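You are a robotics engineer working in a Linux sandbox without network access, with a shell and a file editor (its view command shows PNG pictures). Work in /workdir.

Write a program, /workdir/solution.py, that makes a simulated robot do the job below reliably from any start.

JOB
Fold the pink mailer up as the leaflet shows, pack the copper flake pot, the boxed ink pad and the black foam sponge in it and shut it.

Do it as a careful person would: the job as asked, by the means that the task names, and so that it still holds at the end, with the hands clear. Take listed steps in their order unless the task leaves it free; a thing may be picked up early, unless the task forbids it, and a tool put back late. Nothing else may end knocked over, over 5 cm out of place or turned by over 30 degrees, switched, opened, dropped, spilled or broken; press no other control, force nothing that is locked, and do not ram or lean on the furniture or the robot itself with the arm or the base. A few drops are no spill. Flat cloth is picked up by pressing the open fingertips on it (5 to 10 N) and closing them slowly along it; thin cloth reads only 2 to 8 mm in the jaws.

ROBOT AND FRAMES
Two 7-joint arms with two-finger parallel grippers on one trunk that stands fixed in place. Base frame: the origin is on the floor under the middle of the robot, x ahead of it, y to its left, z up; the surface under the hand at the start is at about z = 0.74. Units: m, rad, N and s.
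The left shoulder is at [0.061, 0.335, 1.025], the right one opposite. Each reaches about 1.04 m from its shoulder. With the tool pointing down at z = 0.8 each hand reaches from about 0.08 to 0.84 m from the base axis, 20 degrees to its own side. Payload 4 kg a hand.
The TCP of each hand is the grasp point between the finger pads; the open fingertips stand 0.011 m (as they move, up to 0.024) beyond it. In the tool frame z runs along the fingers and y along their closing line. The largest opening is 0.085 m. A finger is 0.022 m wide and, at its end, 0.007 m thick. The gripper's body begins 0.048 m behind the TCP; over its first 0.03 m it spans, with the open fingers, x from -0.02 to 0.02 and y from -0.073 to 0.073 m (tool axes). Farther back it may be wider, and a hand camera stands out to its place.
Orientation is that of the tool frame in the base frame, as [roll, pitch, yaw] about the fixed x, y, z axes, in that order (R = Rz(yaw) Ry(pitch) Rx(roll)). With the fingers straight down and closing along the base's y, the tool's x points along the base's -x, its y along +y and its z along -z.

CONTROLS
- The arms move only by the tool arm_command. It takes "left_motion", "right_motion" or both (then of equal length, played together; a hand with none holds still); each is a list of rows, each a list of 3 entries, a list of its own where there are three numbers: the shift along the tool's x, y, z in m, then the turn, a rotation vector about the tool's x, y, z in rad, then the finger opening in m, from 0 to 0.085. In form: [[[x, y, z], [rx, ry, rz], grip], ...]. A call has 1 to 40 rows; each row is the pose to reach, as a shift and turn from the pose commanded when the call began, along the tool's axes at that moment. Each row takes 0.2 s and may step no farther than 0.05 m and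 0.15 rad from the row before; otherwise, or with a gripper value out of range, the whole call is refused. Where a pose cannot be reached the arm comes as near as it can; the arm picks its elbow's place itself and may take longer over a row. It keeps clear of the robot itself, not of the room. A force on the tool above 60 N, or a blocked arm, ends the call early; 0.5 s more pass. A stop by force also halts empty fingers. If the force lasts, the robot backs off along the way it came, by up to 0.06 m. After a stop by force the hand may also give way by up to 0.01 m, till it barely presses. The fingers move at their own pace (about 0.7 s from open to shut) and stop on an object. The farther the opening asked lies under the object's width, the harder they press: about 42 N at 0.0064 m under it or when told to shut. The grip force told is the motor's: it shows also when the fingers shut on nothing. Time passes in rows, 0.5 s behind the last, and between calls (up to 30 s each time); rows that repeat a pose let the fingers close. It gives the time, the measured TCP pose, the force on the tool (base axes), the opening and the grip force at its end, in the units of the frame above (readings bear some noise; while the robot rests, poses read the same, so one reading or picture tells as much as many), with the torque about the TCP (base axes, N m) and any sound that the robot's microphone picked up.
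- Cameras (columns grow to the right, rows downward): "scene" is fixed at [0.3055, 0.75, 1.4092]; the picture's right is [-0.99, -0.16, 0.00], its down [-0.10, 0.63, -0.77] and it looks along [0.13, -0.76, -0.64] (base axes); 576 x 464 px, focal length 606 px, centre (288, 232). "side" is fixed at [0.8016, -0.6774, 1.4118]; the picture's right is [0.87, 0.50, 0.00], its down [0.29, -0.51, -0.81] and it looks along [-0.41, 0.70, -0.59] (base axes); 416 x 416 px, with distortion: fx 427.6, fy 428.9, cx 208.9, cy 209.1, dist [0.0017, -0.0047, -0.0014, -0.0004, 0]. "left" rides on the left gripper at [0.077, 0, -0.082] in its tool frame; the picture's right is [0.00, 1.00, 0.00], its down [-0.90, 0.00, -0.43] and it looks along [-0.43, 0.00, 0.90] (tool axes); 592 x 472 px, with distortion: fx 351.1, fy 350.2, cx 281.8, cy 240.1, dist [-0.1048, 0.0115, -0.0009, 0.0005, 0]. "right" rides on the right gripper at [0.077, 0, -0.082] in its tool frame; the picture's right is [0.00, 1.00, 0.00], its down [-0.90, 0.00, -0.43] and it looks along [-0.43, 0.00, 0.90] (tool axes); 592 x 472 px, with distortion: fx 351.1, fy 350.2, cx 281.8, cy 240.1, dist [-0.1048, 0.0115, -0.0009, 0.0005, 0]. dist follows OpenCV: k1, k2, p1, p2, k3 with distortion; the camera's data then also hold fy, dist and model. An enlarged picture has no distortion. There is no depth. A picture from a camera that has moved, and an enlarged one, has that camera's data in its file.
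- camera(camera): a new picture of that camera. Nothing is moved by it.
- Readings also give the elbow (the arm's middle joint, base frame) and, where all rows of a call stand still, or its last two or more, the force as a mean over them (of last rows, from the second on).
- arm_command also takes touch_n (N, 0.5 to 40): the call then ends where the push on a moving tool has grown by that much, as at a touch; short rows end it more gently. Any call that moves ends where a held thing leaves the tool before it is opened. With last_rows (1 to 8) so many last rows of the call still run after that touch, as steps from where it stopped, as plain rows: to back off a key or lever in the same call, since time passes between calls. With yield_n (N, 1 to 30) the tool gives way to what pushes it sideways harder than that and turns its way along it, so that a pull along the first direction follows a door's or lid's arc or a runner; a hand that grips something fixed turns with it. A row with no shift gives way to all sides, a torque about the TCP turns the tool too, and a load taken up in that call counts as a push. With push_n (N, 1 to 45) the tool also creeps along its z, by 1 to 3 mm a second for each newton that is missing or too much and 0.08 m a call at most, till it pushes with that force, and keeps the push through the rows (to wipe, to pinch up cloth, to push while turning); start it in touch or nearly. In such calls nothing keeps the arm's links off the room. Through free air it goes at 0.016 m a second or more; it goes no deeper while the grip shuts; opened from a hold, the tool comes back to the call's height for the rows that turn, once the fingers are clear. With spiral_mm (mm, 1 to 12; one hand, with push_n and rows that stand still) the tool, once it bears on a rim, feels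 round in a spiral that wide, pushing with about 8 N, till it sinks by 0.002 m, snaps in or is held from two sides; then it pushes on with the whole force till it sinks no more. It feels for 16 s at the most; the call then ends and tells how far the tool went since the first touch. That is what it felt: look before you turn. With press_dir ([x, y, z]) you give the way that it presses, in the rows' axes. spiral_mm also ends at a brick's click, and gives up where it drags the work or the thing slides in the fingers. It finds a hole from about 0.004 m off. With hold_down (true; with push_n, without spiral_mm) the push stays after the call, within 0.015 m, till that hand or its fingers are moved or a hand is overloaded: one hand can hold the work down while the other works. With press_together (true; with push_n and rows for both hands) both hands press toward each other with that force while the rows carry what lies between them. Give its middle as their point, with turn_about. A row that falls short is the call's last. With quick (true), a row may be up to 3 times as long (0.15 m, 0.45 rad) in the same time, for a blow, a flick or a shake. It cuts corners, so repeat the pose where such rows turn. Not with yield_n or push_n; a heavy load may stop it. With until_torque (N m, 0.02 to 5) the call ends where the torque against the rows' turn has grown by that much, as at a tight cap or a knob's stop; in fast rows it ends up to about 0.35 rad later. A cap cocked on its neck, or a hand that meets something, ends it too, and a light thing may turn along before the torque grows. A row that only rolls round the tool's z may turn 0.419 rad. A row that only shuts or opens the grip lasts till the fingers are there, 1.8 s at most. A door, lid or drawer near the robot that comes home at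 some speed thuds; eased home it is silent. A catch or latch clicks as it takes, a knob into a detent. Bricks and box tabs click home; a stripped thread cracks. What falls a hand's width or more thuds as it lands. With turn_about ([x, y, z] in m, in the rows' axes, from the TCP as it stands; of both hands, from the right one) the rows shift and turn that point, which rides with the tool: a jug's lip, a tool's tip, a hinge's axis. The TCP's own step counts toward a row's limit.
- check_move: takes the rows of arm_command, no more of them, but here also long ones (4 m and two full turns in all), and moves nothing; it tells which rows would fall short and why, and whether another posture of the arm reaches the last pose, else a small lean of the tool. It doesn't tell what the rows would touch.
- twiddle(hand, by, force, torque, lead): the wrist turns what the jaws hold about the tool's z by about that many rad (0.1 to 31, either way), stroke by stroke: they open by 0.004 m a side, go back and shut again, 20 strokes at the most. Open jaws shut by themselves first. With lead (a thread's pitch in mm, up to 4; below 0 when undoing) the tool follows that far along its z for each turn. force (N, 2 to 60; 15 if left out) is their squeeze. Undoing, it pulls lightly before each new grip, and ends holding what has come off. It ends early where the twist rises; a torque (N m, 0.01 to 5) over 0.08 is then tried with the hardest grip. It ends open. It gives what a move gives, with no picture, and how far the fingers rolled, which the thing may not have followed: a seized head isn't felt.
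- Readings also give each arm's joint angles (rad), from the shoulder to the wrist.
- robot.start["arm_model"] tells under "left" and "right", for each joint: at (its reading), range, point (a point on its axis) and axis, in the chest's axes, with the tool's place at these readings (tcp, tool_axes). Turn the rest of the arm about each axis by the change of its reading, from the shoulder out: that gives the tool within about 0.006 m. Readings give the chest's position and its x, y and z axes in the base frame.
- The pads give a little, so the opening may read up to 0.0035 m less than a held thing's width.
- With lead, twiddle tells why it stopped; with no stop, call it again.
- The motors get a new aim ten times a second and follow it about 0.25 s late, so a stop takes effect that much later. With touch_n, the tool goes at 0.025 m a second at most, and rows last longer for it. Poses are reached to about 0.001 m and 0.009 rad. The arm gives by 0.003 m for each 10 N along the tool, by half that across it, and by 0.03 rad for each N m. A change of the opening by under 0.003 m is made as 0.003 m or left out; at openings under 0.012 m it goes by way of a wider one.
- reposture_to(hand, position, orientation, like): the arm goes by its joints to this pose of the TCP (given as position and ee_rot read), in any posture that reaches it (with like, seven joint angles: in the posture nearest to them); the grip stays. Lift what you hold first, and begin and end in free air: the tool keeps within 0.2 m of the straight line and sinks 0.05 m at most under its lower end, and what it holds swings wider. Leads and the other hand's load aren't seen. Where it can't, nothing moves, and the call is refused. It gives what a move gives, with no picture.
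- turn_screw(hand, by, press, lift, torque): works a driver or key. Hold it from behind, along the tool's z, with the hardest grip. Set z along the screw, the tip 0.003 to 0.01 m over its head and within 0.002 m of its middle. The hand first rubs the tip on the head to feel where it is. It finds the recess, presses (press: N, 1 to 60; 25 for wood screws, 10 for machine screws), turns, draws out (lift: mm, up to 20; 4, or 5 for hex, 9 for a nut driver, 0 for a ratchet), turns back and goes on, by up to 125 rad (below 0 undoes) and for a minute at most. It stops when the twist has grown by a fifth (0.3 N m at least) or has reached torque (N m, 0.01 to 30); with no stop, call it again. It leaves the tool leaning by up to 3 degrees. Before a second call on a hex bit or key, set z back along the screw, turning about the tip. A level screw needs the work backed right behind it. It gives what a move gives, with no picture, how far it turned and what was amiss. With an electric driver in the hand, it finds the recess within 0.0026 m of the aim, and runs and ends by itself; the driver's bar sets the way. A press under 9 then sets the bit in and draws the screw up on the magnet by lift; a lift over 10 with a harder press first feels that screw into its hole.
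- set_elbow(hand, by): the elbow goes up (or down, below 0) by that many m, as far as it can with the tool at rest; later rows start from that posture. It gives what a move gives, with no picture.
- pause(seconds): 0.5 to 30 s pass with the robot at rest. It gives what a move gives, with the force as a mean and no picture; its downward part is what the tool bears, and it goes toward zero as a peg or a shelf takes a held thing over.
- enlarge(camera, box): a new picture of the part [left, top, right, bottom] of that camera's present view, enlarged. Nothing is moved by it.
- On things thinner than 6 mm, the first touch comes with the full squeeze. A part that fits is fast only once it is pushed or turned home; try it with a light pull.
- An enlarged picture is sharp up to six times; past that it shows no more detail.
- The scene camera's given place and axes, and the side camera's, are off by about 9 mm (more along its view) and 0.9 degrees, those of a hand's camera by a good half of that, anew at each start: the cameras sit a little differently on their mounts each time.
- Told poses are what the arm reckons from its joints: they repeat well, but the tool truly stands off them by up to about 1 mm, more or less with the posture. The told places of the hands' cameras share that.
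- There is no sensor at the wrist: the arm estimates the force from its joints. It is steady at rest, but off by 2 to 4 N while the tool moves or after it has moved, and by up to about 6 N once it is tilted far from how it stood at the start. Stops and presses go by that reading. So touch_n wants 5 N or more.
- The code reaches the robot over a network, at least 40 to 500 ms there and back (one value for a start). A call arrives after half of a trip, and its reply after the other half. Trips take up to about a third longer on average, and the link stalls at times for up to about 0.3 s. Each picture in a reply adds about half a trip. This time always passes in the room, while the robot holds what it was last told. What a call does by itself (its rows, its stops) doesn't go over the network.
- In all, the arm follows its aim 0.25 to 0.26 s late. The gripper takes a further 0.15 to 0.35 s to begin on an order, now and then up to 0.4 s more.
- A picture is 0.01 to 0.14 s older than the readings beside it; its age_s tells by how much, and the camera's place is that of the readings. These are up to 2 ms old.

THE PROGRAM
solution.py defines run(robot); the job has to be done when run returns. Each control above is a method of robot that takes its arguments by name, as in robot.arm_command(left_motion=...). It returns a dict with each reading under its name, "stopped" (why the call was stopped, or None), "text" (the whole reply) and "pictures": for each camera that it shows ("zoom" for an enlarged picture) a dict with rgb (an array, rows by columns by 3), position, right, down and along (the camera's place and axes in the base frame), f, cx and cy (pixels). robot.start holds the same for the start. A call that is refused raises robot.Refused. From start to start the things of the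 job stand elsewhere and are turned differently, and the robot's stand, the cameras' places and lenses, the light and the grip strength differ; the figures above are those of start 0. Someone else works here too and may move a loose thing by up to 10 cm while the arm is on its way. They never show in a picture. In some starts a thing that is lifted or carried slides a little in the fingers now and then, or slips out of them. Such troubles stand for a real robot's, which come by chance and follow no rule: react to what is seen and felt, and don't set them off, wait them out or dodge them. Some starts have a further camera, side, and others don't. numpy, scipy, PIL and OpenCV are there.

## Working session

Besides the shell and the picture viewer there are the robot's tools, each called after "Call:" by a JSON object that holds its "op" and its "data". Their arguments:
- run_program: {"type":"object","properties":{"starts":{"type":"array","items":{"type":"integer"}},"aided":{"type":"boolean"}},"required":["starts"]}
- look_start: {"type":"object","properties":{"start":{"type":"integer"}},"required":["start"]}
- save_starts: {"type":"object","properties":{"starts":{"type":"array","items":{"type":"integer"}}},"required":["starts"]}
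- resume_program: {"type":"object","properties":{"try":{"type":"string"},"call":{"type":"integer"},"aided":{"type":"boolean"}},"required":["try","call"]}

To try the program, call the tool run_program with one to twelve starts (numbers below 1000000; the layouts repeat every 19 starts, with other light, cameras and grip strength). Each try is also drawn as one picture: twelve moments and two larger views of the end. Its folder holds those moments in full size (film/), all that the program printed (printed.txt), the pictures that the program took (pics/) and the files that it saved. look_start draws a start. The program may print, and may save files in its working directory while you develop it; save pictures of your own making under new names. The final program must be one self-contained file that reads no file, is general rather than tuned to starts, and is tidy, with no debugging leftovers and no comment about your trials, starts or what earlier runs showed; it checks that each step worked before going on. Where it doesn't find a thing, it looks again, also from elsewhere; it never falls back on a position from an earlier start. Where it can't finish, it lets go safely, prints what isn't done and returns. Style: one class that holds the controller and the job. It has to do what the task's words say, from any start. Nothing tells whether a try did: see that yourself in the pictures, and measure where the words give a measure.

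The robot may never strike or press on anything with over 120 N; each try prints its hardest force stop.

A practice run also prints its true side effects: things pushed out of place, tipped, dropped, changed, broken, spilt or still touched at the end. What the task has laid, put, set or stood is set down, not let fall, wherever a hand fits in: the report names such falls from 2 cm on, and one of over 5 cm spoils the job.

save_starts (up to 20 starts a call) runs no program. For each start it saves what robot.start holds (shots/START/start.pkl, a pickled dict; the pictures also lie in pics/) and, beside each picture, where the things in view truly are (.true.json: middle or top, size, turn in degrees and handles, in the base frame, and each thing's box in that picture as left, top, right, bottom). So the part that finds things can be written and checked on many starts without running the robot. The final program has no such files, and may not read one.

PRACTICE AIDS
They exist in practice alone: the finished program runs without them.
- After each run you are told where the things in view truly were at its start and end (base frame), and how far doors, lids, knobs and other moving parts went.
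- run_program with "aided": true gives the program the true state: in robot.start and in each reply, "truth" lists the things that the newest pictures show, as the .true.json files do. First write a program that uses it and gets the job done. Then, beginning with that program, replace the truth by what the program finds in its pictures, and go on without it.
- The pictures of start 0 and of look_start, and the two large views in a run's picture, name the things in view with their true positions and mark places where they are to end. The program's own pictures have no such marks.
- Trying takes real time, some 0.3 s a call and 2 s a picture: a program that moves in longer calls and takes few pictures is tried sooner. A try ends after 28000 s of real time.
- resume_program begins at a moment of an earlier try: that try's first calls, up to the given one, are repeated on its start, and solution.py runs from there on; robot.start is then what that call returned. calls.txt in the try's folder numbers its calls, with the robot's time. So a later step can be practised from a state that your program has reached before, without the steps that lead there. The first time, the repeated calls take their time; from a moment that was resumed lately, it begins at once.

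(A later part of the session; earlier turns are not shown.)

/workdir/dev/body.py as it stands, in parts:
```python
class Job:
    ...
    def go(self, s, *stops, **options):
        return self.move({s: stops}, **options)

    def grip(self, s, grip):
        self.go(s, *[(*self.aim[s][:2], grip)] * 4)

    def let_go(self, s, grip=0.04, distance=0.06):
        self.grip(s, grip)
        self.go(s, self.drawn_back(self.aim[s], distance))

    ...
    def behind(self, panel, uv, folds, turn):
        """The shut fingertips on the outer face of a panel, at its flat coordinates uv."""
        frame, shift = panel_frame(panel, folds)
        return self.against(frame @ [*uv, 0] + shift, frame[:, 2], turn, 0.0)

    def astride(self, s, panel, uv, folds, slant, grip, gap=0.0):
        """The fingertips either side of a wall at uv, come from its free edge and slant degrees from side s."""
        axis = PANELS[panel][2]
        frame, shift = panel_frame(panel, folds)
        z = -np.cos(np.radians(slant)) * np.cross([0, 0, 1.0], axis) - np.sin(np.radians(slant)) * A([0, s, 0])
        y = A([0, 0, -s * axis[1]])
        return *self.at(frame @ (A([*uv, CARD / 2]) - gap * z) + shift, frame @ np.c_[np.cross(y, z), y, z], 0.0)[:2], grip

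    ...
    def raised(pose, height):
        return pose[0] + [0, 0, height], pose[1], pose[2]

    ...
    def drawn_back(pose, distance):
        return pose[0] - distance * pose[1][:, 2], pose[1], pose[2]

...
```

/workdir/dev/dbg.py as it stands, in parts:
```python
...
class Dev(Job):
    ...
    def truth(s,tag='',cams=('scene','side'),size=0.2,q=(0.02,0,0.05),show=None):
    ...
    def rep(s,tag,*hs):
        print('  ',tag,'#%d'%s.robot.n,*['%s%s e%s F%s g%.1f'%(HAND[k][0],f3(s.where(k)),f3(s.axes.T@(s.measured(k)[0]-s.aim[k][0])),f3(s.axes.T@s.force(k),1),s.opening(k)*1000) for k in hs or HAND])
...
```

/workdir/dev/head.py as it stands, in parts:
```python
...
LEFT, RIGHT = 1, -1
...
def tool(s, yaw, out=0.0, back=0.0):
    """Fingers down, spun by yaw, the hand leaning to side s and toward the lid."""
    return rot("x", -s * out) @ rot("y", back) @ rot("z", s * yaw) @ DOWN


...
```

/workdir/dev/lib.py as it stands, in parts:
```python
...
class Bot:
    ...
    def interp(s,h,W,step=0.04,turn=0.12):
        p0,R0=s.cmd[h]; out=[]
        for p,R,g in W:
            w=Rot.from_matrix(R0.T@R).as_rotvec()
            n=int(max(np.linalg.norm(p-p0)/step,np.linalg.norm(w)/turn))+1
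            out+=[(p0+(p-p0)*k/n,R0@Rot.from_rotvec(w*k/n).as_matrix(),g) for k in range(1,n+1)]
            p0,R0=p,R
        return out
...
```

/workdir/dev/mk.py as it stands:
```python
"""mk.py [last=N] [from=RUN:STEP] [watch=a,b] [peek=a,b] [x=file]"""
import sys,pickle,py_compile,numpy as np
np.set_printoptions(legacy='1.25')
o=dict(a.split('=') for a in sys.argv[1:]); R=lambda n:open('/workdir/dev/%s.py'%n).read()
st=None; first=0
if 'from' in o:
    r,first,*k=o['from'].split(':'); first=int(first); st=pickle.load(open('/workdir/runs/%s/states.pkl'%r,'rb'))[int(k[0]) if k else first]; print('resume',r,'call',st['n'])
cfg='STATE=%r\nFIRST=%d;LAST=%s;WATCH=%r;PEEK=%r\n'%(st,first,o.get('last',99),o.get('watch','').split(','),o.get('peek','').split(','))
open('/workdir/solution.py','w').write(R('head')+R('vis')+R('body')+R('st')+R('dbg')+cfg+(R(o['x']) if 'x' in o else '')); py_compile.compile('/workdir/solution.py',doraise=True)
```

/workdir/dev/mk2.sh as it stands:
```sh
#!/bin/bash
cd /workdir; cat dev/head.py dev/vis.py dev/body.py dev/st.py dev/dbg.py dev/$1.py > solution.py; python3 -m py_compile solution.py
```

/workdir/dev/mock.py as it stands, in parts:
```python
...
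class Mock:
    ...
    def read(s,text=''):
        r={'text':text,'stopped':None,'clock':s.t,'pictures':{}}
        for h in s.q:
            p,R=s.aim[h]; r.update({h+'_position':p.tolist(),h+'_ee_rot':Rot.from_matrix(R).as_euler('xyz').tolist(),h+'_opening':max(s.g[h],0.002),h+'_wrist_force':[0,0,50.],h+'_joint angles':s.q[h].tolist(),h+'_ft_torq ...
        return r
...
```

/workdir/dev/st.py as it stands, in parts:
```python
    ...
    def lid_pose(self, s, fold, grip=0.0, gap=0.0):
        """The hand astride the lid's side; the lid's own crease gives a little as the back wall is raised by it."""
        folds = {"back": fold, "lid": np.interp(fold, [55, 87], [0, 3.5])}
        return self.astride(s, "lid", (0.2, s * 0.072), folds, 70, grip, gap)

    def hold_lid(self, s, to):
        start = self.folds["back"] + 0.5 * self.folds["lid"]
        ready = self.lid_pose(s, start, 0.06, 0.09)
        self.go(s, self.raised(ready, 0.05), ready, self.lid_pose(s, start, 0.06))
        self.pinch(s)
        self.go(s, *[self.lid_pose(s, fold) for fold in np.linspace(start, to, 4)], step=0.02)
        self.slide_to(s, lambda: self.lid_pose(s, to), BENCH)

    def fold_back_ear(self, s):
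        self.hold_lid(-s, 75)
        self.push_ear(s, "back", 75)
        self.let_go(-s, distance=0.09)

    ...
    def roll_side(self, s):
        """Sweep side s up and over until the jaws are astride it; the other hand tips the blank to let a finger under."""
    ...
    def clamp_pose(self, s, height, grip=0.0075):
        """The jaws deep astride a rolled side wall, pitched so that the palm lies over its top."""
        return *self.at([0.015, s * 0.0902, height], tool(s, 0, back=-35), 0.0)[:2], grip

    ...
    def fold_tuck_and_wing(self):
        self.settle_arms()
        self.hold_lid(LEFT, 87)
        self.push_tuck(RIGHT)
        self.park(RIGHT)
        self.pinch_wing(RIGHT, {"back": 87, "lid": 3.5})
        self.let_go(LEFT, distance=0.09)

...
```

```bash
cd /workdir; for s in 10 14; do echo "== $s"; sed -n '1,/^10 roll/p' runs/057_start$s/printed.txt | cut -c1-170; done
```

```text
== 10
   survey #23 met 0.94 at[349 -38] 8 err[-0.8 0.2] -0.0
1 clear room round the blank #23 t=57
   hover black [2 2] ['[-2 0]', '[-85 -45]']
   hover coppe [-1 1] ['[7 1]']
   locate #65 met 0.98 at[350 -37] 8 err[-0.5 0.6] 0.1 
2 raise the front wall #66 t=119
   plan #68 1 0.035 0
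   preload #74 l[-118 36 -0] e[-7 1 1] F[-14 3 7] g0.0
   locate #78 met 0.78 at[357 -35] 7 err[-0.3 0.2] 0.4 F=14/16
   pushed #81 l[-32 35 45] e[-1 -0 -1] F[-4 -2 -0] g0.0
   locate #87 met 0.98 at[358 -34] 7 err[-0.6 0.9] -0.0 F=62?
3 turn the blank square #88 t=168
   plan #89 1 0.03 0
   locate #97 met 0.98 at[351 -4] -0 err[-0.6 0.1] -0.1 
4 crease the front wall #98 t=186
   plan #99 1 0.035 0
   pushed #105 l[-12 36 26] e[-5 1 13] F[-14 4 32] g0.0
   locate #111 met 0.97 at[352 -4] -0 err[-0.4 0.2] -0.1 F=83? Lfe=-33 Rfe=-33?
5 raise the back wall #112 t=216
   >> 113 left hand out of reach, approached as far as the arm can: row 10 (row 10: joint 1 at its end (1 is at the shoulder); short by 0.02
While trying to raise the back wall: out of reach, approached as far as the arm can: row 10 (row 10: joint 1 at its end (1 is at the shoulder); short by 0.026 m and 0.0 r
   locate #122 met 0.94 at[352 -4] -0 err[-0.4 0.2] -0.1 
  #126 again Lfe=-33 Rfe=-33 ('[0 -0 2]', 0, 0)
   locate #150 met 0.88 at[488 1] 0 err[-0.5 0.5] 0.2 B=64? Rfe=-28
6 fold the left front ear #151 t=296
   locate #162 met 0.89 at[490 1] -0 err[-0.4 0.8] -0.1 B=60? Lfe=91/88
7 fold the right front ear #163 t=324
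   locate #174 met 0.90 at[489 0] -0 err[-0.6 0.0] -0.1 Lfe=93/88 Rfe=91/88
8 fold the left back ear #175 t=353
   locate #187 met 0.91 at[489 -1] -2 err[-0.9 0.2] -0.6 B=65? Lfe=94/88 Lbe=92/88 Rfe=93/88
9 fold the right back ear #188 t=387
   locate #200 met 0.85 at[474 10] -3 err[-0.1 -0.3] 0.3 Lfe=94/88 Lbe=94/88 Rfe=94/88 Rbe=2/9
  #204 again Lbe=88 Lfe=88 Rbe=9 Rfe=88 Rw=4 ('[0 0 1]', 0, 0)
   locate #216 met 0.90 at[488 1] 1 err[-0.4 0.1] 0.3 Lfe=95/88 Lbe=94/88 Rfe=94/88 Rbe=92/88
10 roll the right side wall #217 t=460
== 14
   survey #23 met 0.94 at[566 37] 61 err[0.0 1.7] -0.5
1 clear room round the blank #23 t=52
   hover black [3 3] ['[-99 65]']
   HOVER: not there
   hover coppe [0 3] []
   HOVER: not there
   thing coppe [459 443] [40 40] [-0 4]
   hover boxed [3 2] ['[-2 3]']
   locate #80 met 0.98 at[566 37] 61 err[-0.2 1.8] -0.5 
2 raise the front wall #81 t=138
   plan #82 -1 -0.035 0
   preload #89 r[-122 -38 -0] e[-10 -3 1] F[-14 1 8] g0.0
   locate #93 met 0.85 at[572 41] 62 err[-0.5 1.6] -0.3 F=16
   pushed #96 r[-30 -35 46] e[1 0 1] F[-2 2 2] g0.0
   locate #102 met 0.98 at[574 42] 62 err[0.4 0.9] 0.2 F=63/60
3 turn the blank square #103 t=194
   plan #104 1 0.03 0
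   locate #112 met 0.98 at[459 -3] -1 err[0.5 1.3] 0.4 
4 crease the front wall #113 t=217
   plan #114 1 0.035 0
   pushed #121 l[-11 36 27] e[-4 1 14] F[-17 3 31] g0.0
   locate #127 met 0.97 at[463 -2] -1 err[0.6 0.2] 0.2 F=81? Lfe=-29 Rfe=-28
5 raise the back wall #128 t=250
   locate #152 met 0.95 at[489 0] 0 err[-0.2 1.2] 0.3 B=64? Rfe=-24
6 fold the left front ear #153 t=306
   locate #164 met 0.96 at[490 1] 0 err[-0.4 0.8] 0.3 B=61? Lfe=92/88
7 fold the right front ear #165 t=338
   locate #176 met 0.97 at[489 0] -0 err[0.3 1.1] -0.2 Rfe=91/88
8 fold the left back ear #177 t=370
   locate #189 met 0.84 at[473 -13] 3 err[0.0 1.0] 0.3 B=66? Lfe=92/88 Lbe=50/54 Lw=-1/20 Rfe=94/88
  #193 again Lbe=54 Lfe=88 Lw=20 Rfe=88 Rw=2 ('[-0 -1 1]', 0, 0)
   locate #205 met 0.86 at[488 -0] -1 err[0.1 0.7] -0.4 Lfe=92/88 Lbe=92/89 Lw=-0/20 Rfe=95/88
9 fold the right back ear #206 t=443
   locate #218 met 0.87 at[474 13] -5 err[0.2 0.9] 0.5 Lfe=92/88 Lw=2/10 Rfe=96/88 Rbe=2/7 Rw=-2/3
  #222 again Lbe=88 Lfe=88 Lw=10 Rbe=7 Rw=3 ('[-0 -1 1]', -1, 0)
   locate #234 met 0.79 at[468 13] -6 err[0.3 1.0] 0.3 Lw=3/10 Rfe=97/88 Rbe=90/60 Rw=-1/26
10 roll the right side wall #235 t=516
```

```bash
cd /workdir && for s in 15 3; do echo "== $s"; sed -n '1,/^12 pack/p' runs/057_start$s/printed.txt | cut -c1-170; done; echo == 12;  sed -n '/^4 cre/,/^10 roll/p' runs/057_start12/printed.txt | cut -c1-170
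```

```text
== 15
   survey #23 met 0.92 at[426 99] -33 err[-0.1 0.6] 0.2
1 clear room round the blank #23 t=52
   hover coppe [-1 2] ['[4 2]']
   hover boxed [-1 -1] ['[147 6]', '[-1 -0]']
   hover black [-1 1] ['[-1 -3]']
   locate #81 met 0.97 at[426 98] -33 err[0.4 0.4] 0.1 
2 raise the front wall #82 t=140
   plan #95 1 0.035 35
   preload #102 l[-123 36 -0] e[-11 1 1] F[-16 1 10] g0.0
   locate #106 met 0.84 at[433 97] -33 err[-0.0 -0.2] -0.2 F=14/16
   pushed #109 l[-36 34 48] e[-1 -1 0] F[-4 1 3] g0.0
   >> 111 stopped in row 5 (right hand): the held thing left the tool
   locate #116 met 0.96 at[434 97] -33 err[0.8 0.4] -0.3 F=64/61
3 turn the blank square #117 t=194
   plan #118 -1 0.03 0
   locate #126 met 0.98 at[428 2] 0 err[0.2 0.8] 0.1 
4 crease the front wall #127 t=216
   plan #128 -1 -0.035 0
   >> 135 stopped in row 14 (left hand): the force on the tool passed its limit at 60 N (the readings are from after the stop); the commande
While trying to crease the front wall: stopped in row 14 (left hand): the force on the tool passed its limit at 60 N (the readings are from after the stop); the commanded
   >> 140 left hand out of reach, approached as far as the arm can: row 5 (row 5: joint 6 at its end (1 is at the shoulder); short by 0.032 
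   locate #146 met 0.98 at[452 2] 1 err[0.3 0.4] 0.1 F=80? Lfe=-9/-6 Rfe=-9/-6
5 raise the back wall #147 t=260
   locate #171 met 0.88 at[490 1] -0 err[0.2 0.3] -0.5 B=63?
6 fold the left front ear #172 t=315
   locate #183 met 0.85 at[490 0] -0 err[-0.2 1.1] -0.1 B=59? Lfe=91/88
7 fold the right front ear #184 t=345
   locate #195 met 0.83 at[490 0] -0 err[-0.6 0.2] -0.2 Lfe=92/88 Rfe=91/88
8 fold the left back ear #196 t=375
   locate #208 met 0.89 at[490 -0] -2 err[-0.3 0.8] 0.2 B=65? Lfe=95/88 Lbe=92/88
9 fold the right back ear #209 t=408
   locate #221 met 0.89 at[488 2] 1 err[0.4 0.6] -0.6 Lfe=96/88 Lbe=94/88 Rfe=93/88 Rbe=91/88
10 roll the right side wall #222 t=441
   seat #234 r[15 -89 15] e[0 1 20] F[-8 -6 47] g12.4
   seat #241 r[18 -88 13] e[3 2 18] F[-3 -4 36] g10.0
   locate #247 met 0.86 at[504 -1] 0 err[-0.4 0.2] -0.6 F=86? B=82? Lfe=96/88 Ro=45/90 Rt=45/73 Ri=46/106
  #251 again Lfe=88 Rbe=90 Rfe=90 Ri=106 Ro=90 Rt=73 ('[0 -0 1]', 1, 0)
   seat #263 r[15 -89 15] e[1 1 20] F[-8 -7 43] g12.1
   seat #270 r[17 -89 13] e[2 1 18] F[-2 -4 40] g10.0
   >> 271 heard: click, click
   locate #276 met 0.95 at[503 -0] 1 err[-0.2 -0.3] 0.0 F=90? B=86? Lfe=96/88 Ro=92/90 Rt=89/79 Ri=91/101
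11 roll the left side wall #277 t=588
   >> 289 heard: click, click
   seat #289 l[16 91 12] e[1 1 17] F[-6 5 34] g10.0
   locate #297 met 0.98 at[498 -0] -1 err[0.8 -0.0] 0.3 B=90? Lo=90 Lt=89/92 Li=91/87 Rt=89/79 Ri=91/101
12 pack the copper flake pot #298 t=642
== 3
   survey #23 met 0.94 at[559 117] 32 err[-0.3 -1.2] -0.3
1 clear room round the blank #23 t=58
   hover coppe [-0 1] ['[4 2]']
   hover black [0 0] ['[2 2]']
   hover boxed [-0 -1] ['[-1 -0]']
   locate #80 met 0.97 at[559 116] 32 err[-0.1 -1.5] -0.4 
2 raise the front wall #81 t=142
   plan #82 -1 -0.035 0
   preload #89 r[-119 -35 0] e[-7 -0 2] F[-14 -3 8] g0.0
   locate #93 met 0.79 at[568 119] 32 err[0.6 -1.4] 0.1 F=15
   pushed #96 r[-32 -36 45] e[-1 -1 -1] F[-5 -2 0] g0.0
   locate #102 met 0.96 at[570 120] 33 err[0.1 -1.3] -0.1 F=61/58
3 turn the blank square #103 t=196
   plan #104 1 0.03 0
   locate #112 met 0.98 at[464 -3] -0 err[-0.3 -1.0] -0.3 
4 crease the front wall #113 t=216
   plan #114 1 0.035 0
   pushed #121 l[-11 35 27] e[-4 0 14] F[-15 8 32] g0.0
   locate #127 met 0.96 at[467 -2] -0 err[-0.3 -0.8] -0.4 F=81? Lfe=-28/-26 Rfe=-27
5 raise the back wall #128 t=247
   locate #152 met 0.96 at[490 3] -0 err[-0.5 -0.4] -0.0 B=64? Rfe=-21?
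6 fold the left front ear #153 t=302
   locate #164 met 0.95 at[490 -0] -0 err[-0.6 -0.5] -0.1 B=60? Lfe=91/88
7 fold the right front ear #165 t=333
   locate #176 met 0.96 at[490 0] -0 err[-0.2 -1.0] -0.1 Rfe=91/88
8 fold the left back ear #177 t=361
   locate #189 met 0.83 at[469 -11] 4 err[0.1 -0.7] -0.1 B=66? Lfe=95/88 Lbe=90/58 Lw=-1/23
9 fold the right back ear #190 t=396
   locate #202 met 0.79 at[471 14] -5 err[-0.4 -0.4] -0.2 Lfe=95/88 Lbe=89/58 Lw=1/11 Rfe=92/88 Rbe=48/52 Rw=-1/20
  #206 again Lbe=58 Lfe=88 Lw=11 Rbe=52 Rfe=88 Rw=20 ('[0 0 1]', 0, 0)
   locate #218 met 0.80 at[490 -0] 1 err[0.0 -0.2] -0.3 lid=-3/1 Lfe=97/88 Lbe=89/58 Lw=3/10 Rfe=92/88 Rbe=91/88 Rw=-0/20
10 roll the right side wall #219 t=468
   seat #231 r[17 -87 17] e[2 2 22] F[-7 -7 38] g21.3
   seat #238 r[16 -89 14] e[1 1 19] F[-6 -7 37] g9.6
   locate #244 met 0.86 at[492 -1] 0 err[-0.4 -1.2] -0.6 F=86? B=85? Lfe=97/88 Lbe=89/58 Ro=90 Rt=89/70 Ri=91/109 Rw=-0/35
11 roll the left side wall #245 t=538
   seat #257 l[16 91 16] e[1 0 21] F[-7 8 46] g13.5
   seat #264 l[16 89 13] e[1 -2 18] F[-7 5 41] g9.9
   >> 265 heard: click, click
   locate #270 met 0.75 at[493 -1] -2 err[-0.3 -1.5] -0.6 F=90? B=89? Lfe=97/90 Lo=90 Lt=89/79 Li=91/100 Ro=93/49 Rt=89/38 Ri=91/71 Rw=0/11
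12 pack the copper flake pot #271 t=609
== 12
4 crease the front wall #118 t=240
   plan #119 -1 -0.035 0
   pushed #126 r[-13 -35 27] e[-6 -0 14] F[-17 -7 29] g0.0
   locate #132 met 0.96 at[444 -2] 1 err[0.3 -0.2] -0.4 F=83? Lfe=-33? Rfe=-33
5 raise the back wall #133 t=273
   locate #157 met 0.88 at[490 1] 0 err[-0.2 -0.1] 0.2 B=65? Lfe=-29? Rfe=-27
6 fold the left front ear #158 t=333
   locate #169 met 0.83 at[490 0] 0 err[0.0 0.2] 0.1 B=61? Lfe=91/89
7 fold the right front ear #170 t=366
   locate #181 met 0.83 at[490 1] 0 err[0.2 0.5] 0.2 Rfe=91/89
8 fold the left back ear #182 t=400
   locate #194 met 0.93 at[488 0] -2 err[0.4 0.3] 0.1 B=66? Lfe=94/89 Lbe=91/89
9 fold the right back ear #195 t=440
   locate #207 met 0.90 at[474 8] -3 err[-0.0 -0.3] 0.4 Lfe=95/89 Rfe=93/89 Rbe=2/9 Rw=-1/4
  #211 again Lfe=89 Rbe=9 Rfe=89 Rw=4 ('[-0 0 1]', 0, 0)
   locate #223 met 0.89 at[490 0] 2 err[-0.1 0.4] -0.4 Lfe=96/89 Lbe=94/89 Rfe=95/89 Rbe=93/89
10 roll the right side wall #224 t=519
```

```bash
cd /workdir && sed -n '/^12 pack/,/^16 fold/p' runs/057_start15/printed.txt | cut -c1-170; ls runs/057_start15 runs/057_start15/film; grep -n "" runs/057_start10/calls.txt | sed -n '186,196p' | cut -c1-200
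```

```text
12 pack the copper flake pot #298 t=642
   hover coppe [-1 1] ['[-0 3]']
   locate #314 met 0.99 at[498 0] -1 err[0.6 0.1] 0.4 lid=4/0 Rt=88/79 Ri=91/101
   contents 645.0 ('coppe', '[27 23 19]') ('boxed', '[-133 -422 11]') ('black', '[29 -439 9]')
13 pack the black foam sponge #318 t=682
   hover black [-2 0] ['[-2 -3]']
   locate #334 met 0.99 at[497 0] -1 err[0.4 0.1] 0.4 lid=5/0 Lfe=96/90 Rt=88/79 Ri=91/101
   contents 1783.0 ('coppe', '[27 23 19]') ('boxed', '[-133 -422 11]') ('black', '[25 -31 12]')
14 pack the boxed ink pad #338 t=722
   hover boxed [0 1] ['[-3 1]']
   locate #354 met 0.99 at[497 -0] -1 err[0.4 -0.0] 0.4 lid=6/0 Rt=88/79 Ri=91/101
   contents 3108.0 ('coppe', '[27 23 19]') ('boxed', '[-17 15 14]') ('black', '[25 -31 12]')
15 fold the tuck flap and the right wing #358 t=760
   wing #371 r[57 -44 127] e[-0 -1 -1] F[1 -3 3] g8.3
   locate #377 met 0.97 at[494 1] -0 err[0.3 0.2] -0.2 lid=0 tuck=54/58 Lt=88/92 Rt=88/78 Ri=91/101 Rw=100/95
16 fold the left wing #378 t=807
runs/057_start15:
calls.txt
film
film.png
pics
pics.pkl
printed.txt
sheet0.jpg
solution.py
states.pkl

runs/057_start15/film:
00_0s.png
01_44s.png
02_95s.png
03_140s.png
04_201s.png
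05_315s.png
06_438s.png
07_639s.png
08_750s.png
09_883s.png
10_1017s.png
11_1025s.png
186:186 383.9 s camera
187:187 384.1 s camera
188:188 387.1 s arm_command
189:189 392.0 s arm_command
190:190 394.9 s arm_command
191:191 396.3 s arm_command
192:192 397.1 s arm_command
193:193 402.8 s arm_command
194:194 406.4 s arm_command
195:195 409.4 s arm_command
196:196 411.3 s arm_command
```

View /workdir/runs/057_start15/sheet0.jpg

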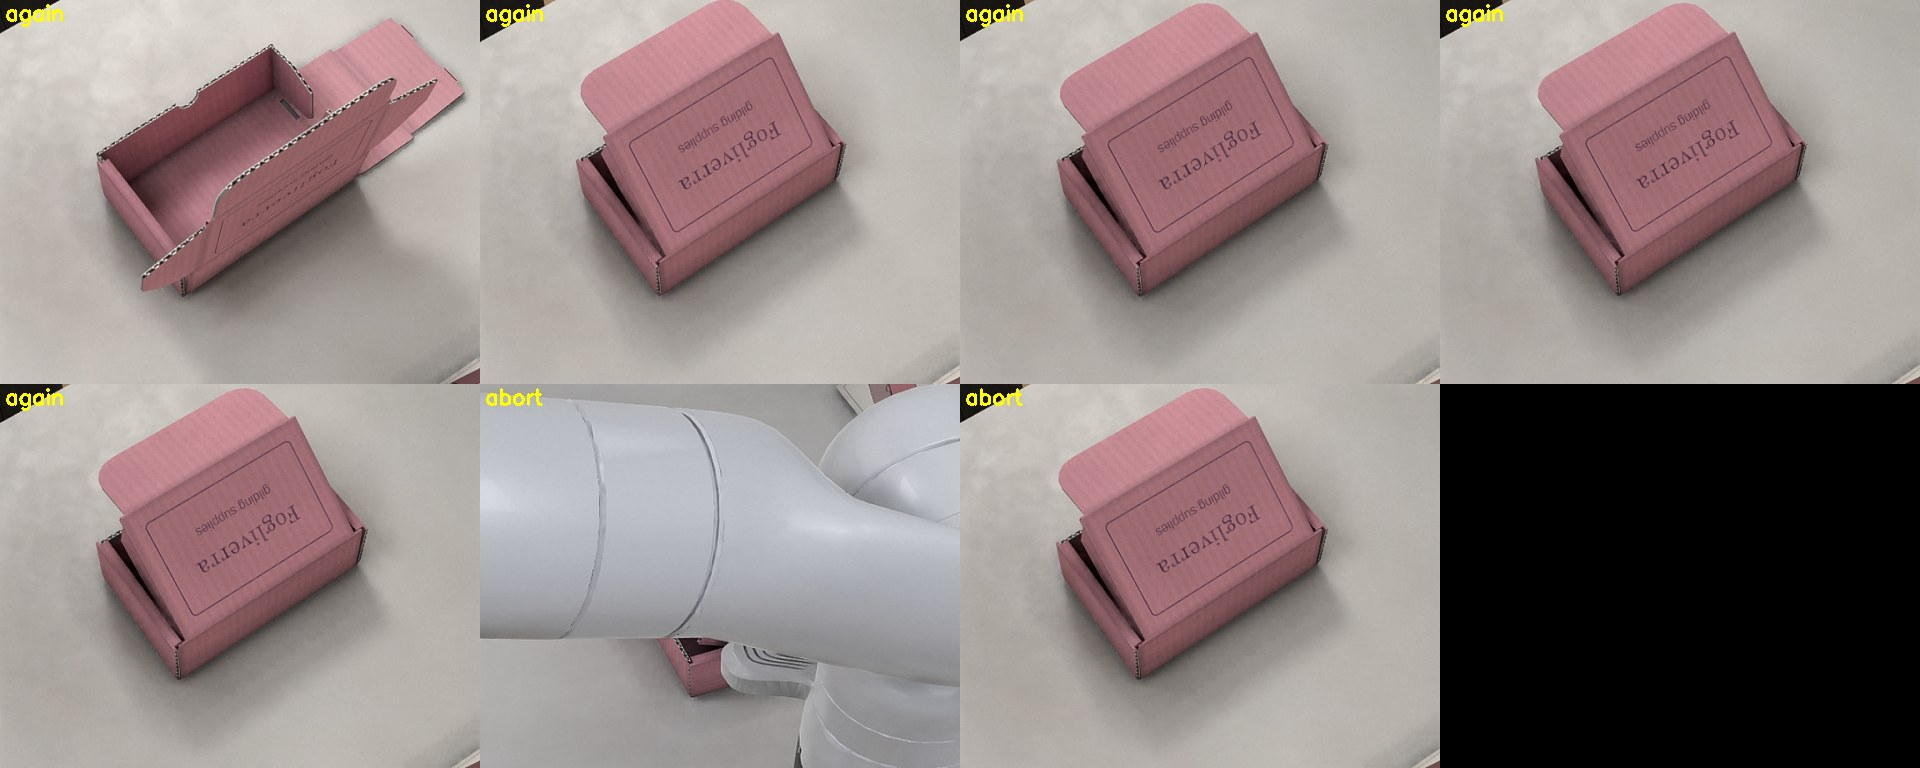

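```bash
cd /workdir && cat > dev/x6.py <<'E'
def push_ear(self, s, wall, upright):
    ear = (wall + " ear", s)
    def pose(fold):
        u, out, back = 0.086, np.interp(fold, [0, 175], [60, 56]), np.interp(fold, [0, 175], [0, -12])
        return self.behind(ear, (u, s * 0.127), {wall: upright, ear: fold}, tool(s, 20, out, back))
    def look(tag):
        self.rep(tag); self.truth(tag, show='side', size=0.16, q=(0.05,-0.06,0.06)); print('     J', np.round(self.reply['right_joint angles'],2))
    first = min(self.folds[ear] - 30, 30)
    print(self.folds)
    look('held')
    self.go(s, self.raised(self.drawn_back(pose(first), 0.06), 0.03), self.drawn_back(pose(first), 0.06), pose(first)); look('ready')
    P=list(map(pose, np.linspace(first, 178, 15)))
    for a,b in ((0,3),(3,5),(5,7),(7,10),(10,15)):
        self.go(s, *P[a:b], step=0.02); look('k%d'%b)
    self.go(s, pose(150), pose(120), pose(90), self.drawn_back(pose(80), 0.07), step=0.02); look('out')
    raise SystemExit
Dev.push_ear=push_ear
E
python3 dev/mk.py from=057_start10:9 last=9 x=x6
```

```text
resume 057_start10 call 188
```

Call:
{"op": "resume_program", "data": {"try": "057_start10", "call": 188, "aided": true}}

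```text
start 10: the program ran to its end; ended at 414 s after 35 calls; force stops 0; side effects: order box lid is still touched; order box left dust is still touched; picture: runs/058_start10/film.png
truly, at the start (base frame, m): pink mailer middle [0.35, -0.038, 0.741], turned -82.0 degrees; copper flake pot middle [0.37, 0.272, 0.756], turned -156.0 degrees; pink mailer inside top [0.354, -0.037, 0.743], turned -82.0 degrees; boxed ink pad middle [0.333, -0.406, 0.751], turned -105.0 degrees; black foam sponge middle [0.418, -0.358, 0.749]; pink mailer left back ear middle [0.419, 0.088, 0.741], turned to 0.0 degrees (shut 90.0, open 0.0); pink mailer back wall middle [0.437, -0.025, 0.741], turned to -0.0 degrees (shut 90.0, open 0.0); pink mailer left lid wing middle [0.508, 0.091, 0.741], turned to 0.0 degrees (shut 90.0, open 0.0); pink mailer lid middle [0.523, -0.013, 0.741], turned to -0.0 degrees (shut 90.0, open 0.0); pink mailer left outer wall middle [0.332, 0.086, 0.741], turned to -0.0 degrees (shut 90.0, open 0.0); pink mailer tuck flap middle [0.604, -0.001, 0.741], turned to -0.0 degrees (shut 90.0, open 0.0); pink mailer left wall top middle [0.327, 0.12, 0.741], turned to 0.0 degrees (shut 90.0, open 0.0); pink mailer left inner wall middle [0.322, 0.154, 0.741], turned to 0.0 degrees (shut 90.0, open 0.0); pink mailer right lid wing middle [0.538, -0.117, 0.741], turned to 0.0 degrees (shut 90.0, open 0.0); pink mailer right back ear middle [0.452, -0.139, 0.741], turned to 0.0 degrees (shut 90.0, open 0.0); pink mailer left front ear middle [0.248, 0.064, 0.741], turned to -0.0 degrees (shut 90.0, open 0.0)
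truly, at the end (base frame, m): pink mailer middle [0.479, 0.009, 0.742], turned -94.0 degrees; copper flake pot middle [0.36, 0.42, 0.756], turned -158.0 degrees; pink mailer inside top [0.483, 0.008, 0.744], turned -94.0 degrees; boxed ink pad middle [0.333, -0.406, 0.751], turned -105.0 degrees; black foam sponge middle [0.441, -0.46, 0.749]; pink mailer left lid wing middle [0.575, 0.106, 0.857], turned to 4.6 degrees (shut 90.0, open 0.0); pink mailer right back ear middle [0.534, -0.111, 0.771], turned to 7.8 degrees (shut 90.0, open 0.0); pink mailer right lid wing middle [0.561, -0.104, 0.855], turned to 3.6 degrees (shut 90.0, open 0.0); pink mailer right inner wall middle [0.465, -0.185, 0.742], turned to -0.0 degrees (shut 90.0, open 0.0); pink mailer lid middle [0.569, 0.001, 0.855], turned to 5.2 degrees (shut 90.0, open 0.0); pink mailer right wall top middle [0.468, -0.151, 0.742], turned to 0.1 degrees (shut 90.0, open 0.0); pink mailer tuck flap middle [0.589, -0.001, 0.935], turned to 0.0 degrees (shut 90.0, open 0.0); pink mailer right outer wall middle [0.47, -0.116, 0.742], turned to 0.6 degrees (shut 90.0, open 0.0); pink mailer left back ear middle [0.528, 0.096, 0.78], turned to 87.9 degrees (shut 90.0, open 0.0); pink mailer right front ear middle [0.435, -0.08, 0.776], turned to 87.7 degrees (shut 90.0, open 0.0); pink mailer back wall middle [0.546, 0.004, 0.772], turned to 70.7 degrees (shut 90.0, open 0.0)
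truly, parts that move: pink mailer left back ear turns from 90 (shut) to 0 (open) degrees: 0 at the start, -1.4 to 172 on the way, 87.9 at the end; pink mailer back wall turns from 90 (shut) to 0 (open) degrees: -0 at the start, -0 to 136.3 on the way, 70.7 at the end; pink mailer left lid wing turns from 90 (shut) to 0 (open) degrees: 0 at the start, 0 to 14 on the way, 4.6 at the end; pink mailer lid turns from 90 (shut) to 0 (open) degrees: -0 at the start, -0.1 to 8.1 on the way, 5.2 at the end; pink mailer left outer wall turns from 90 (shut) to 0 (open) degrees: -0 at the start, -0 to 7.6 on the way, 0.3 at the end; pink mailer tuck flap turns from 90 (shut) to 0 (open) degrees: -0 at the start, -0 to -0 on the way, 0 at the end; pink mailer left wall top turns from 90 (shut) to 0 (open) degrees: 0 at the start, 0 to 3.7 on the way, 1 at the end; pink mailer left inner wall turns from 90 (shut) to 0 (open) degrees: 0 at the start, 0 to 3.2 on the way, 1.1 at the end
9 fold the right back ear #188 t=387
{'front': 82.54474734974401, 'back': 65.159965594258, 'lid': 0.46210148303216436, 'tuck': 0.24023509050341096, ('front ear', 1): 94.12155285481971, ('back ear', 1): 92.41288553919063, ('outer', 1): 0.5687852894169462, ('top', 1): 1.1996460954986379, ('inner', 1): 1.3172897342042411, ('wing', 1): -1.0628961696214776, ('front ear', -1): 92.55301473308185, ('back ear', -1): 1.0816641747495161, ('outer', -1): 0.5227625729311195, ('top', -1): 0.632057763682304, ('inner', -1): 0.8066630581984325, ('wing', -1): -2.047389001052368}
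   held #192 l[91 71 141] e[1 -1 1] F[3 -1 2] g2.8 r[-70 -360 256] e[0 -0 0] F[-1 0 -2] g0.0
  #195 held B=74 F=79 Lbe=88 Lfe=88 lid=3 ('[0 -2 2]', 0, 0)
     J [-0.72  0.24 -0.78  1.75  0.18  1.23  1.47]
   ready #196 l[91 72 141] e[1 -0 0] F[3 -3 1] g3.2 r[92 -116 22] e[0 0 -0] F[-2 1 -0] g0.0
  #199 ready B=74 Lbe=88 Rfe=88 lid=3 ('[-1 -2 2]', 0, 0)
     J [-0.71  1.56 -1.21  1.49  0.36  0.74  2.76]
   k3 #200 l[91 72 141] e[1 -0 0] F[2 -2 2] g3.2 r[77 -128 27] e[0 -0 0] F[-1 0 -0] g0.0
  #203 k3 B=74 Lbe=88 Rbe=2 Rfe=88 lid=3 ('[-1 -2 2]', 0, 0)
     J [-0.76  1.55 -1.21  1.56  0.36  0.72  2.76]
   k5 #204 l[90 71 141] e[-0 -1 0] F[1 -2 2] g3.2 r[57 -128 33] e[0 0 1] F[-0 1 -1] g0.0
  #207 k5 B=73 Lbe=88 Lw=3 Rbe=10 Rfe=88 lid=3 ('[-8 2 3]', -3, 1)
     J [-0.8   1.51 -1.19  1.68  0.38  0.61  2.72]
   k7 #208 l[90 72 140] e[-0 0 -1] F[0 -2 -1] g4.3 r[38 -119 37] e[-0 -1 0] F[0 -2 -1] g0.0
  #211 k7 B=72 Lbe=88 Lw=8 Rbe=14 Rfe=88 lid=3 ('[-17 9 4]', -7, 2)
     J [-0.82  1.48 -1.17  1.81  0.4   0.47  2.68]
   k10 #212 l[93 77 141] e[3 5 -0] F[2 6 0] g5.6 r[30 -89 40] e[1 -4 0] F[-1 -8 -1] g0.0
  #215 k10 B=70 Lbe=88 Lw=14 Rbe=7 Rfe=88 lid=3 ('[-24 26 6]', -13, 2)
     J [-0.77  1.43 -1.13  1.92  0.41  0.28  2.62]
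   k15 #216 l[104 93 143] e[13 21 3] F[9 27 6] g5.2 r[54 -69 32] e[2 -16 -3] F[-8 -30 -7] g0.0
  #219 k15 B=65 Lbe=88 Lw=10 Rbe=24 Rfe=88 Ro=2 Rw=19 lid=8 ('[-12 43 6]', -8, 2)
     J [-0.7   1.43 -1.07  1.96  0.44  0.06  2.59]
   out #220 l[91 72 141] e[0 -0 -0] F[2 -1 -1] g3.6 r[24 -164 76] e[0 -1 0] F[-1 -1 -1] g0.0
  #223 out B=71 Lbe=88 Lw=5 Rbe=8 Rfe=88 Rw=4 lid=5 ('[-11 9 2]', -4, 1)
     J [-0.95  1.41 -1.23  1.86  0.38  0.55  2.68]
```

View /workdir/runs/058_start10/sheet0.jpg

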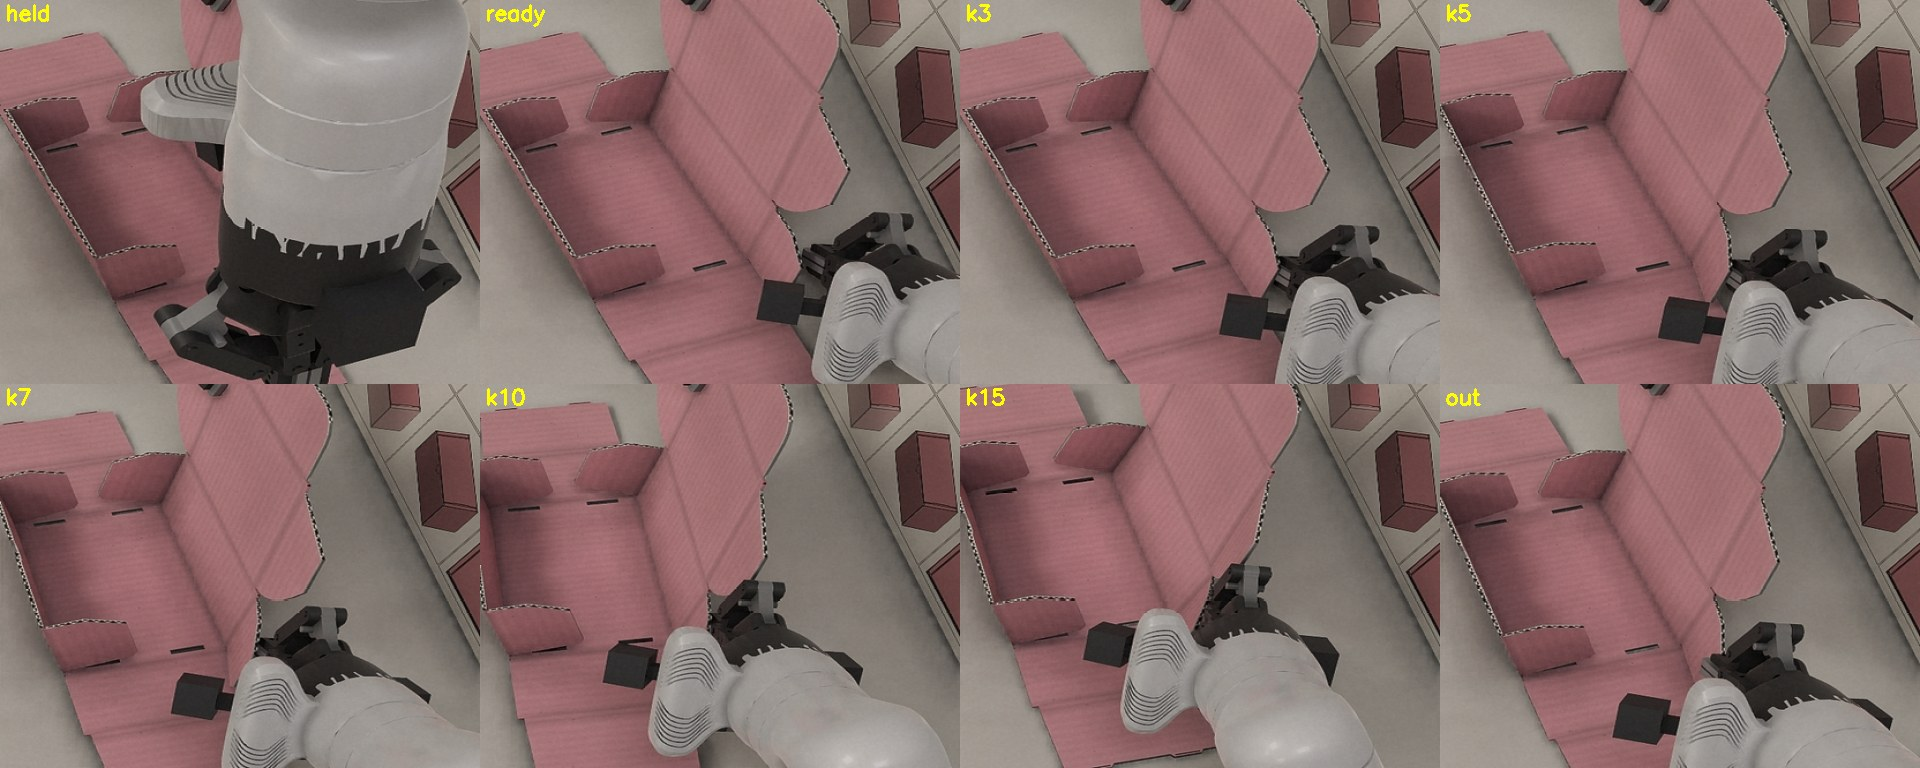

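```bash
cd /workdir && python3 - <<'E'
p='dev/st.py'; t=open(p).read()
t=t.replace('''self.astride(s, "lid", (0.2, s * 0.072), folds, 70, grip, gap)''','''self.astride(s, "lid", (0.196, s * 0.05), folds, 60, grip, gap)''')
t=t.replace("ready = self.lid_pose(s, start, 0.06, 0.09)","ready = self.lid_pose(s, start, 0.06, 0.11)")
t=t.replace("self.let_go(-s, distance=0.09)","self.let_go(-s, distance=0.11)").replace("self.let_go(LEFT, distance=0.09)","self.let_go(LEFT, distance=0.11)")
open(p,'w').write(t)
E
cat > dev/x6.py <<'E'
def fold_side(self, s):
    def look(tag,show='side'):
        self.rep(tag); self.truth(tag, show=show, size=0.11, q=(0.0,s*0.07,0.04))
    self.hold_lid(-s, 72); look('held',None)
    self.clicks = 0
    self.roll_side(s); look('rolled')
    self.go(s, self.clamp_pose(s, 0.019, 0.04), step=0.01); look('deep')
    self.go(s, *[self.clamp_pose(s, 0.021)] * 5, step=0.01); look('light')
    self.grip(s,0.003); look('firm')
    self.let_go(-s, distance=0.11); look('lid free')
    h=-s
    def pose(fold):
        return self.behind("front", (-0.108, -h * 0.012), {"front": fold}, tool(h, 0, out=52, back=-10))
    ready = self.drawn_back(pose(65), 0.08)
    self.go(h, self.raised(ready, 0.08), ready, pose(65)); look('ready',None)
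    self.go(h, pose(94), step=0.008); look('propped')
    self.go(s, *[self.clamp_pose(s, -0.005)] * 4, step=0.003); look('press')
    self.go(s, self.clamp_pose(s, 0.016), step=0.01); look('up')
    self.go(h, pose(70), self.drawn_back(pose(65), 0.15)); look('off',None)
    self.let_go(s, 0.03, 0.08); look('free')
    raise SystemExit
Dev.fold_side=fold_side
E
python3 dev/mk.py from=057_start7:10 last=10 x=x6
```

```text
resume 057_start7 call 212
```

Call:
{"op": "resume_program", "data": {"try": "057_start7", "call": 212, "aided": true}}

```text
start 7: the program ran to its end; ended at 473 s after 55 calls; force stops 0; side effects: order box right side is still touched; order box right inner is still touched; order box front is still touched; picture: runs/059_start7/film.png
truly, at the start (base frame, m): pink mailer middle [0.531, -0.001, 0.741], turned 111.0 degrees; copper flake pot middle [0.393, 0.274, 0.756], turned -165.0 degrees; pink mailer inside top [0.528, -0.002, 0.743], turned 111.0 degrees; boxed ink pad middle [0.404, -0.306, 0.751], turned -76.0 degrees; black foam sponge middle [0.489, -0.265, 0.749]; pink mailer right inner wall middle [0.463, 0.181, 0.741], turned to 0.0 degrees (shut 90.0, open 0.0); pink mailer right wall top middle [0.475, 0.149, 0.741], turned to 0.0 degrees (shut 90.0, open 0.0); pink mailer right outer wall middle [0.487, 0.116, 0.741], turned to -0.0 degrees (shut 90.0, open 0.0); pink mailer right front ear middle [0.572, 0.137, 0.741], turned to -0.0 degrees (shut 90.0, open 0.0); pink mailer right back ear middle [0.41, 0.076, 0.741], turned to 0.0 degrees (shut 90.0, open 0.0); pink mailer front wall middle [0.613, 0.03, 0.741], turned to 0.0 degrees (shut 90.0, open 0.0); pink mailer left lid wing middle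 [0.405, -0.161, 0.741], turned to 0.0 degrees (shut 90.0, open 0.0); pink mailer left back ear middle [0.491, -0.139, 0.741], turned to 0.0 degrees (shut 90.0, open 0.0); pink mailer left inner wall middle [0.6, -0.182, 0.741], turned to 0.0 degrees (shut 90.0, open 0.0); pink mailer left wall top middle [0.588, -0.15, 0.741], turned to 0.0 degrees (shut 90.0, open 0.0); pink mailer back wall middle [0.449, -0.032, 0.741], turned to -0.0 degrees (shut 90.0, open 0.0)
truly, at the end (base frame, m): pink mailer middle [0.456, -0.016, 0.784], turned -92.0 degrees; copper flake pot middle [0.38, 0.417, 0.756], turned -165.0 degrees; pink mailer inside top [0.46, -0.016, 0.785], turned -92.0 degrees; boxed ink pad middle [0.38, -0.422, 0.751], turned -76.0 degrees; black foam sponge middle [0.5, -0.443, 0.749]; pink mailer right inner wall middle [0.458, -0.083, 0.837], turned to 105.9 degrees (shut 90.0, open 0.0); pink mailer right outer wall middle [0.456, -0.102, 0.833], turned to 89.1 degrees (shut 90.0, open 0.0); pink mailer right front ear middle [0.42, -0.096, 0.839], turned to 89.3 degrees (shut 90.0, open 0.0); pink mailer right wall top middle [0.461, -0.094, 0.865], turned to 49.8 degrees (shut 90.0, open 0.0); pink mailer right back ear middle [0.493, -0.101, 0.83], turned to 89.3 degrees (shut 90.0, open 0.0); pink mailer front wall middle [0.399, -0.006, 0.822], turned to 79.9 degrees (shut 90.0, open 0.0); pink mailer left front ear middle [0.428, 0.082, 0.804], turned to 87.9 degrees (shut 90.0, open 0.0); pink mailer back wall middle [0.522, -0.014, 0.807], turned to 79.8 degrees (shut 90.0, open 0.0); pink mailer right lid wing middle [0.544, -0.103, 0.908], turned to -0.8 degrees (shut 90.0, open 0.0); pink mailer lid middle [0.548, 0.0, 0.888], turned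 to -0.0 degrees (shut 90.0, open 0.0); pink mailer left outer wall middle [0.461, 0.107, 0.761], turned to 2.0 degrees (shut 90.0, open 0.0)
truly, parts that move: pink mailer right inner wall turns from 90 (shut) to 0 (open) degrees: 0 at the start, 0 to 123.6 on the way, 105.9 at the end; pink mailer right wall top turns from 90 (shut) to 0 (open) degrees: 0 at the start, 0 to 65.3 on the way, 49.8 at the end; pink mailer right outer wall turns from 90 (shut) to 0 (open) degrees: -0 at the start, -0 to 94.2 on the way, 89.1 at the end; pink mailer right front ear turns from 90 (shut) to 0 (open) degrees: -0 at the start, -35.4 to 172 on the way, 89.3 at the end; pink mailer right back ear turns from 90 (shut) to 0 (open) degrees: 0 at the start, -0.9 to 172 on the way, 89.3 at the end; pink mailer front wall turns from 90 (shut) to 0 (open) degrees: 0 at the start, 0 to 150.5 on the way, 79.9 at the end; pink mailer left lid wing turns from 90 (shut) to 0 (open) degrees: 0 at the start, -2.2 to 0.9 on the way, -1.5 at the end; pink mailer left back ear turns from 90 (shut) to 0 (open) degrees: 0 at the start, -1.3 to 172 on the way, 87.6 at the end
10 roll the right side wall #212 t=417
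   held #216 l[97 50 135] e[-1 0 0] F[1 2 2] g2.8 r[-69 -360 256] e[1 0 -0] F[1 1 1] g0.0
  #218 held B=71 Lbe=88 Lfe=88 Rbe=88 lid=3 ('[-1 -2 2]', 0, 0)
   rolled #224 l[58 50 141] e[-1 -0 0] F[0 3 0] g2.8 r[-11 -81 38] e[1 -0 4] F[2 -0 8] g28.4
  #227 rolled B=86 F=76 Rbe=90 Rfe=93 Ri=91 Ro=90 Rt=52 lid=5 ('[-2 -2 2]', 0, 0)
   deep #228 l[60 49 141] e[0 -1 1] F[2 -3 2] g3.2 r[13 -88 23] e[-1 2 3] F[-2 6 3] g40.4
  #231 deep B=90 F=77 Lw=-2 Rbe=90 Rfe=89 Ri=107 Ro=89 Rt=47 ('[7 -5 2]', 2, 0)
   light #232 l[60 50 141] e[1 0 0] F[4 1 2] g2.8 r[14 -91 21] e[-1 -1 0] F[-1 2 -0] g12.0
  #235 light B=91 F=78 Lw=-2 Rbe=90 Rfe=90 Ri=124 Ro=90 Rt=52 ('[8 -3 2]', 1, 0)
   firm #236 l[61 51 141] e[1 1 0] F[4 2 2] g3.2 r[14 -91 21] e[-1 -1 0] F[-3 2 -1] g9.6
  #239 firm B=91 F=79 Lw=-2 Rbe=90 Rfe=90 Ri=123 Ro=90 Rt=56 ('[8 -2 2]', 1, 0)
   lid free #241 l[58 147 196] e[-0 0 -1] F[2 2 -0] g40.0 r[15 -91 21] e[0 -1 0] F[0 2 -0] g9.2
  #244 lid free B=91 F=80 Rbe=90 Rfe=90 Ri=122 Ro=90 Rt=57 ('[11 -2 2]', 0, 0)
   ready #245 l[-91 -12 41] e[-0 -0 -1] F[1 1 0] g0.0 r[15 -91 21] e[0 -1 -0] F[-1 2 0] g9.2
  #247 ready B=91 F=81 Lbe=88 Lfe=88 Rbe=90 Rfe=90 Ri=121 Ro=90 Rt=59 ('[11 -2 2]', 0, 0)
   propped #248 l[-66 -12 53] e[-0 -0 -0] F[-1 0 -0] g0.0 r[15 -91 21] e[1 -1 -0] F[0 3 -0] g9.2
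  #251 propped B=91 F=81 Lbe=88 Lfe=88 Rbe=90 Rfe=90 Ri=120 Ro=90 Rt=59 ('[12 -2 2]', -1, 0)
   press #252 l[-66 -12 54] e[-0 0 0] F[0 1 0] g0.0 r[16 -91 14] e[1 -1 19] F[-7 -4 38] g9.6
  #255 press B=82 F=82 Lbe=88 Lfe=88 Rbe=90 Rfe=90 Ri=115 Ro=90 Rt=65 ('[12 -2 2]', 0, 0)
   up #256 l[-66 -12 54] e[-0 0 -0] F[-1 -0 2] g0.0 r[15 -91 15] e[-0 -1 -1] F[-0 2 -3] g9.2
  #259 up B=82 F=82 Lbe=88 Lfe=88 Rbe=90 Rfe=90 Ri=115 Ro=90 Rt=65 ('[11 -2 3]', 0, 0)
   off #260 l[-117 103 133] e[-0 -1 -0] F[1 1 2] g0.0 r[15 -91 16] e[-0 -1 -0] F[-0 3 -2] g9.6
  #262 off B=82 F=82 Lbe=88 Lfe=88 Rbe=90 Rfe=90 Ri=115 Ro=90 Rt=65 ('[11 -2 3]', 1, 1)
   free #264 l[-117 103 133] e[-0 -1 -0] F[1 0 1] g0.0 r[-32 -90 82] e[-1 -0 -0] F[2 4 -1] g30.0
  #267 free B=80 F=80 Lfe=88 Lo=2 Rbe=89 Rfe=89 Ri=106 Ro=89 Rt=50 ('[-34 -16 44]', -3, 13)
```

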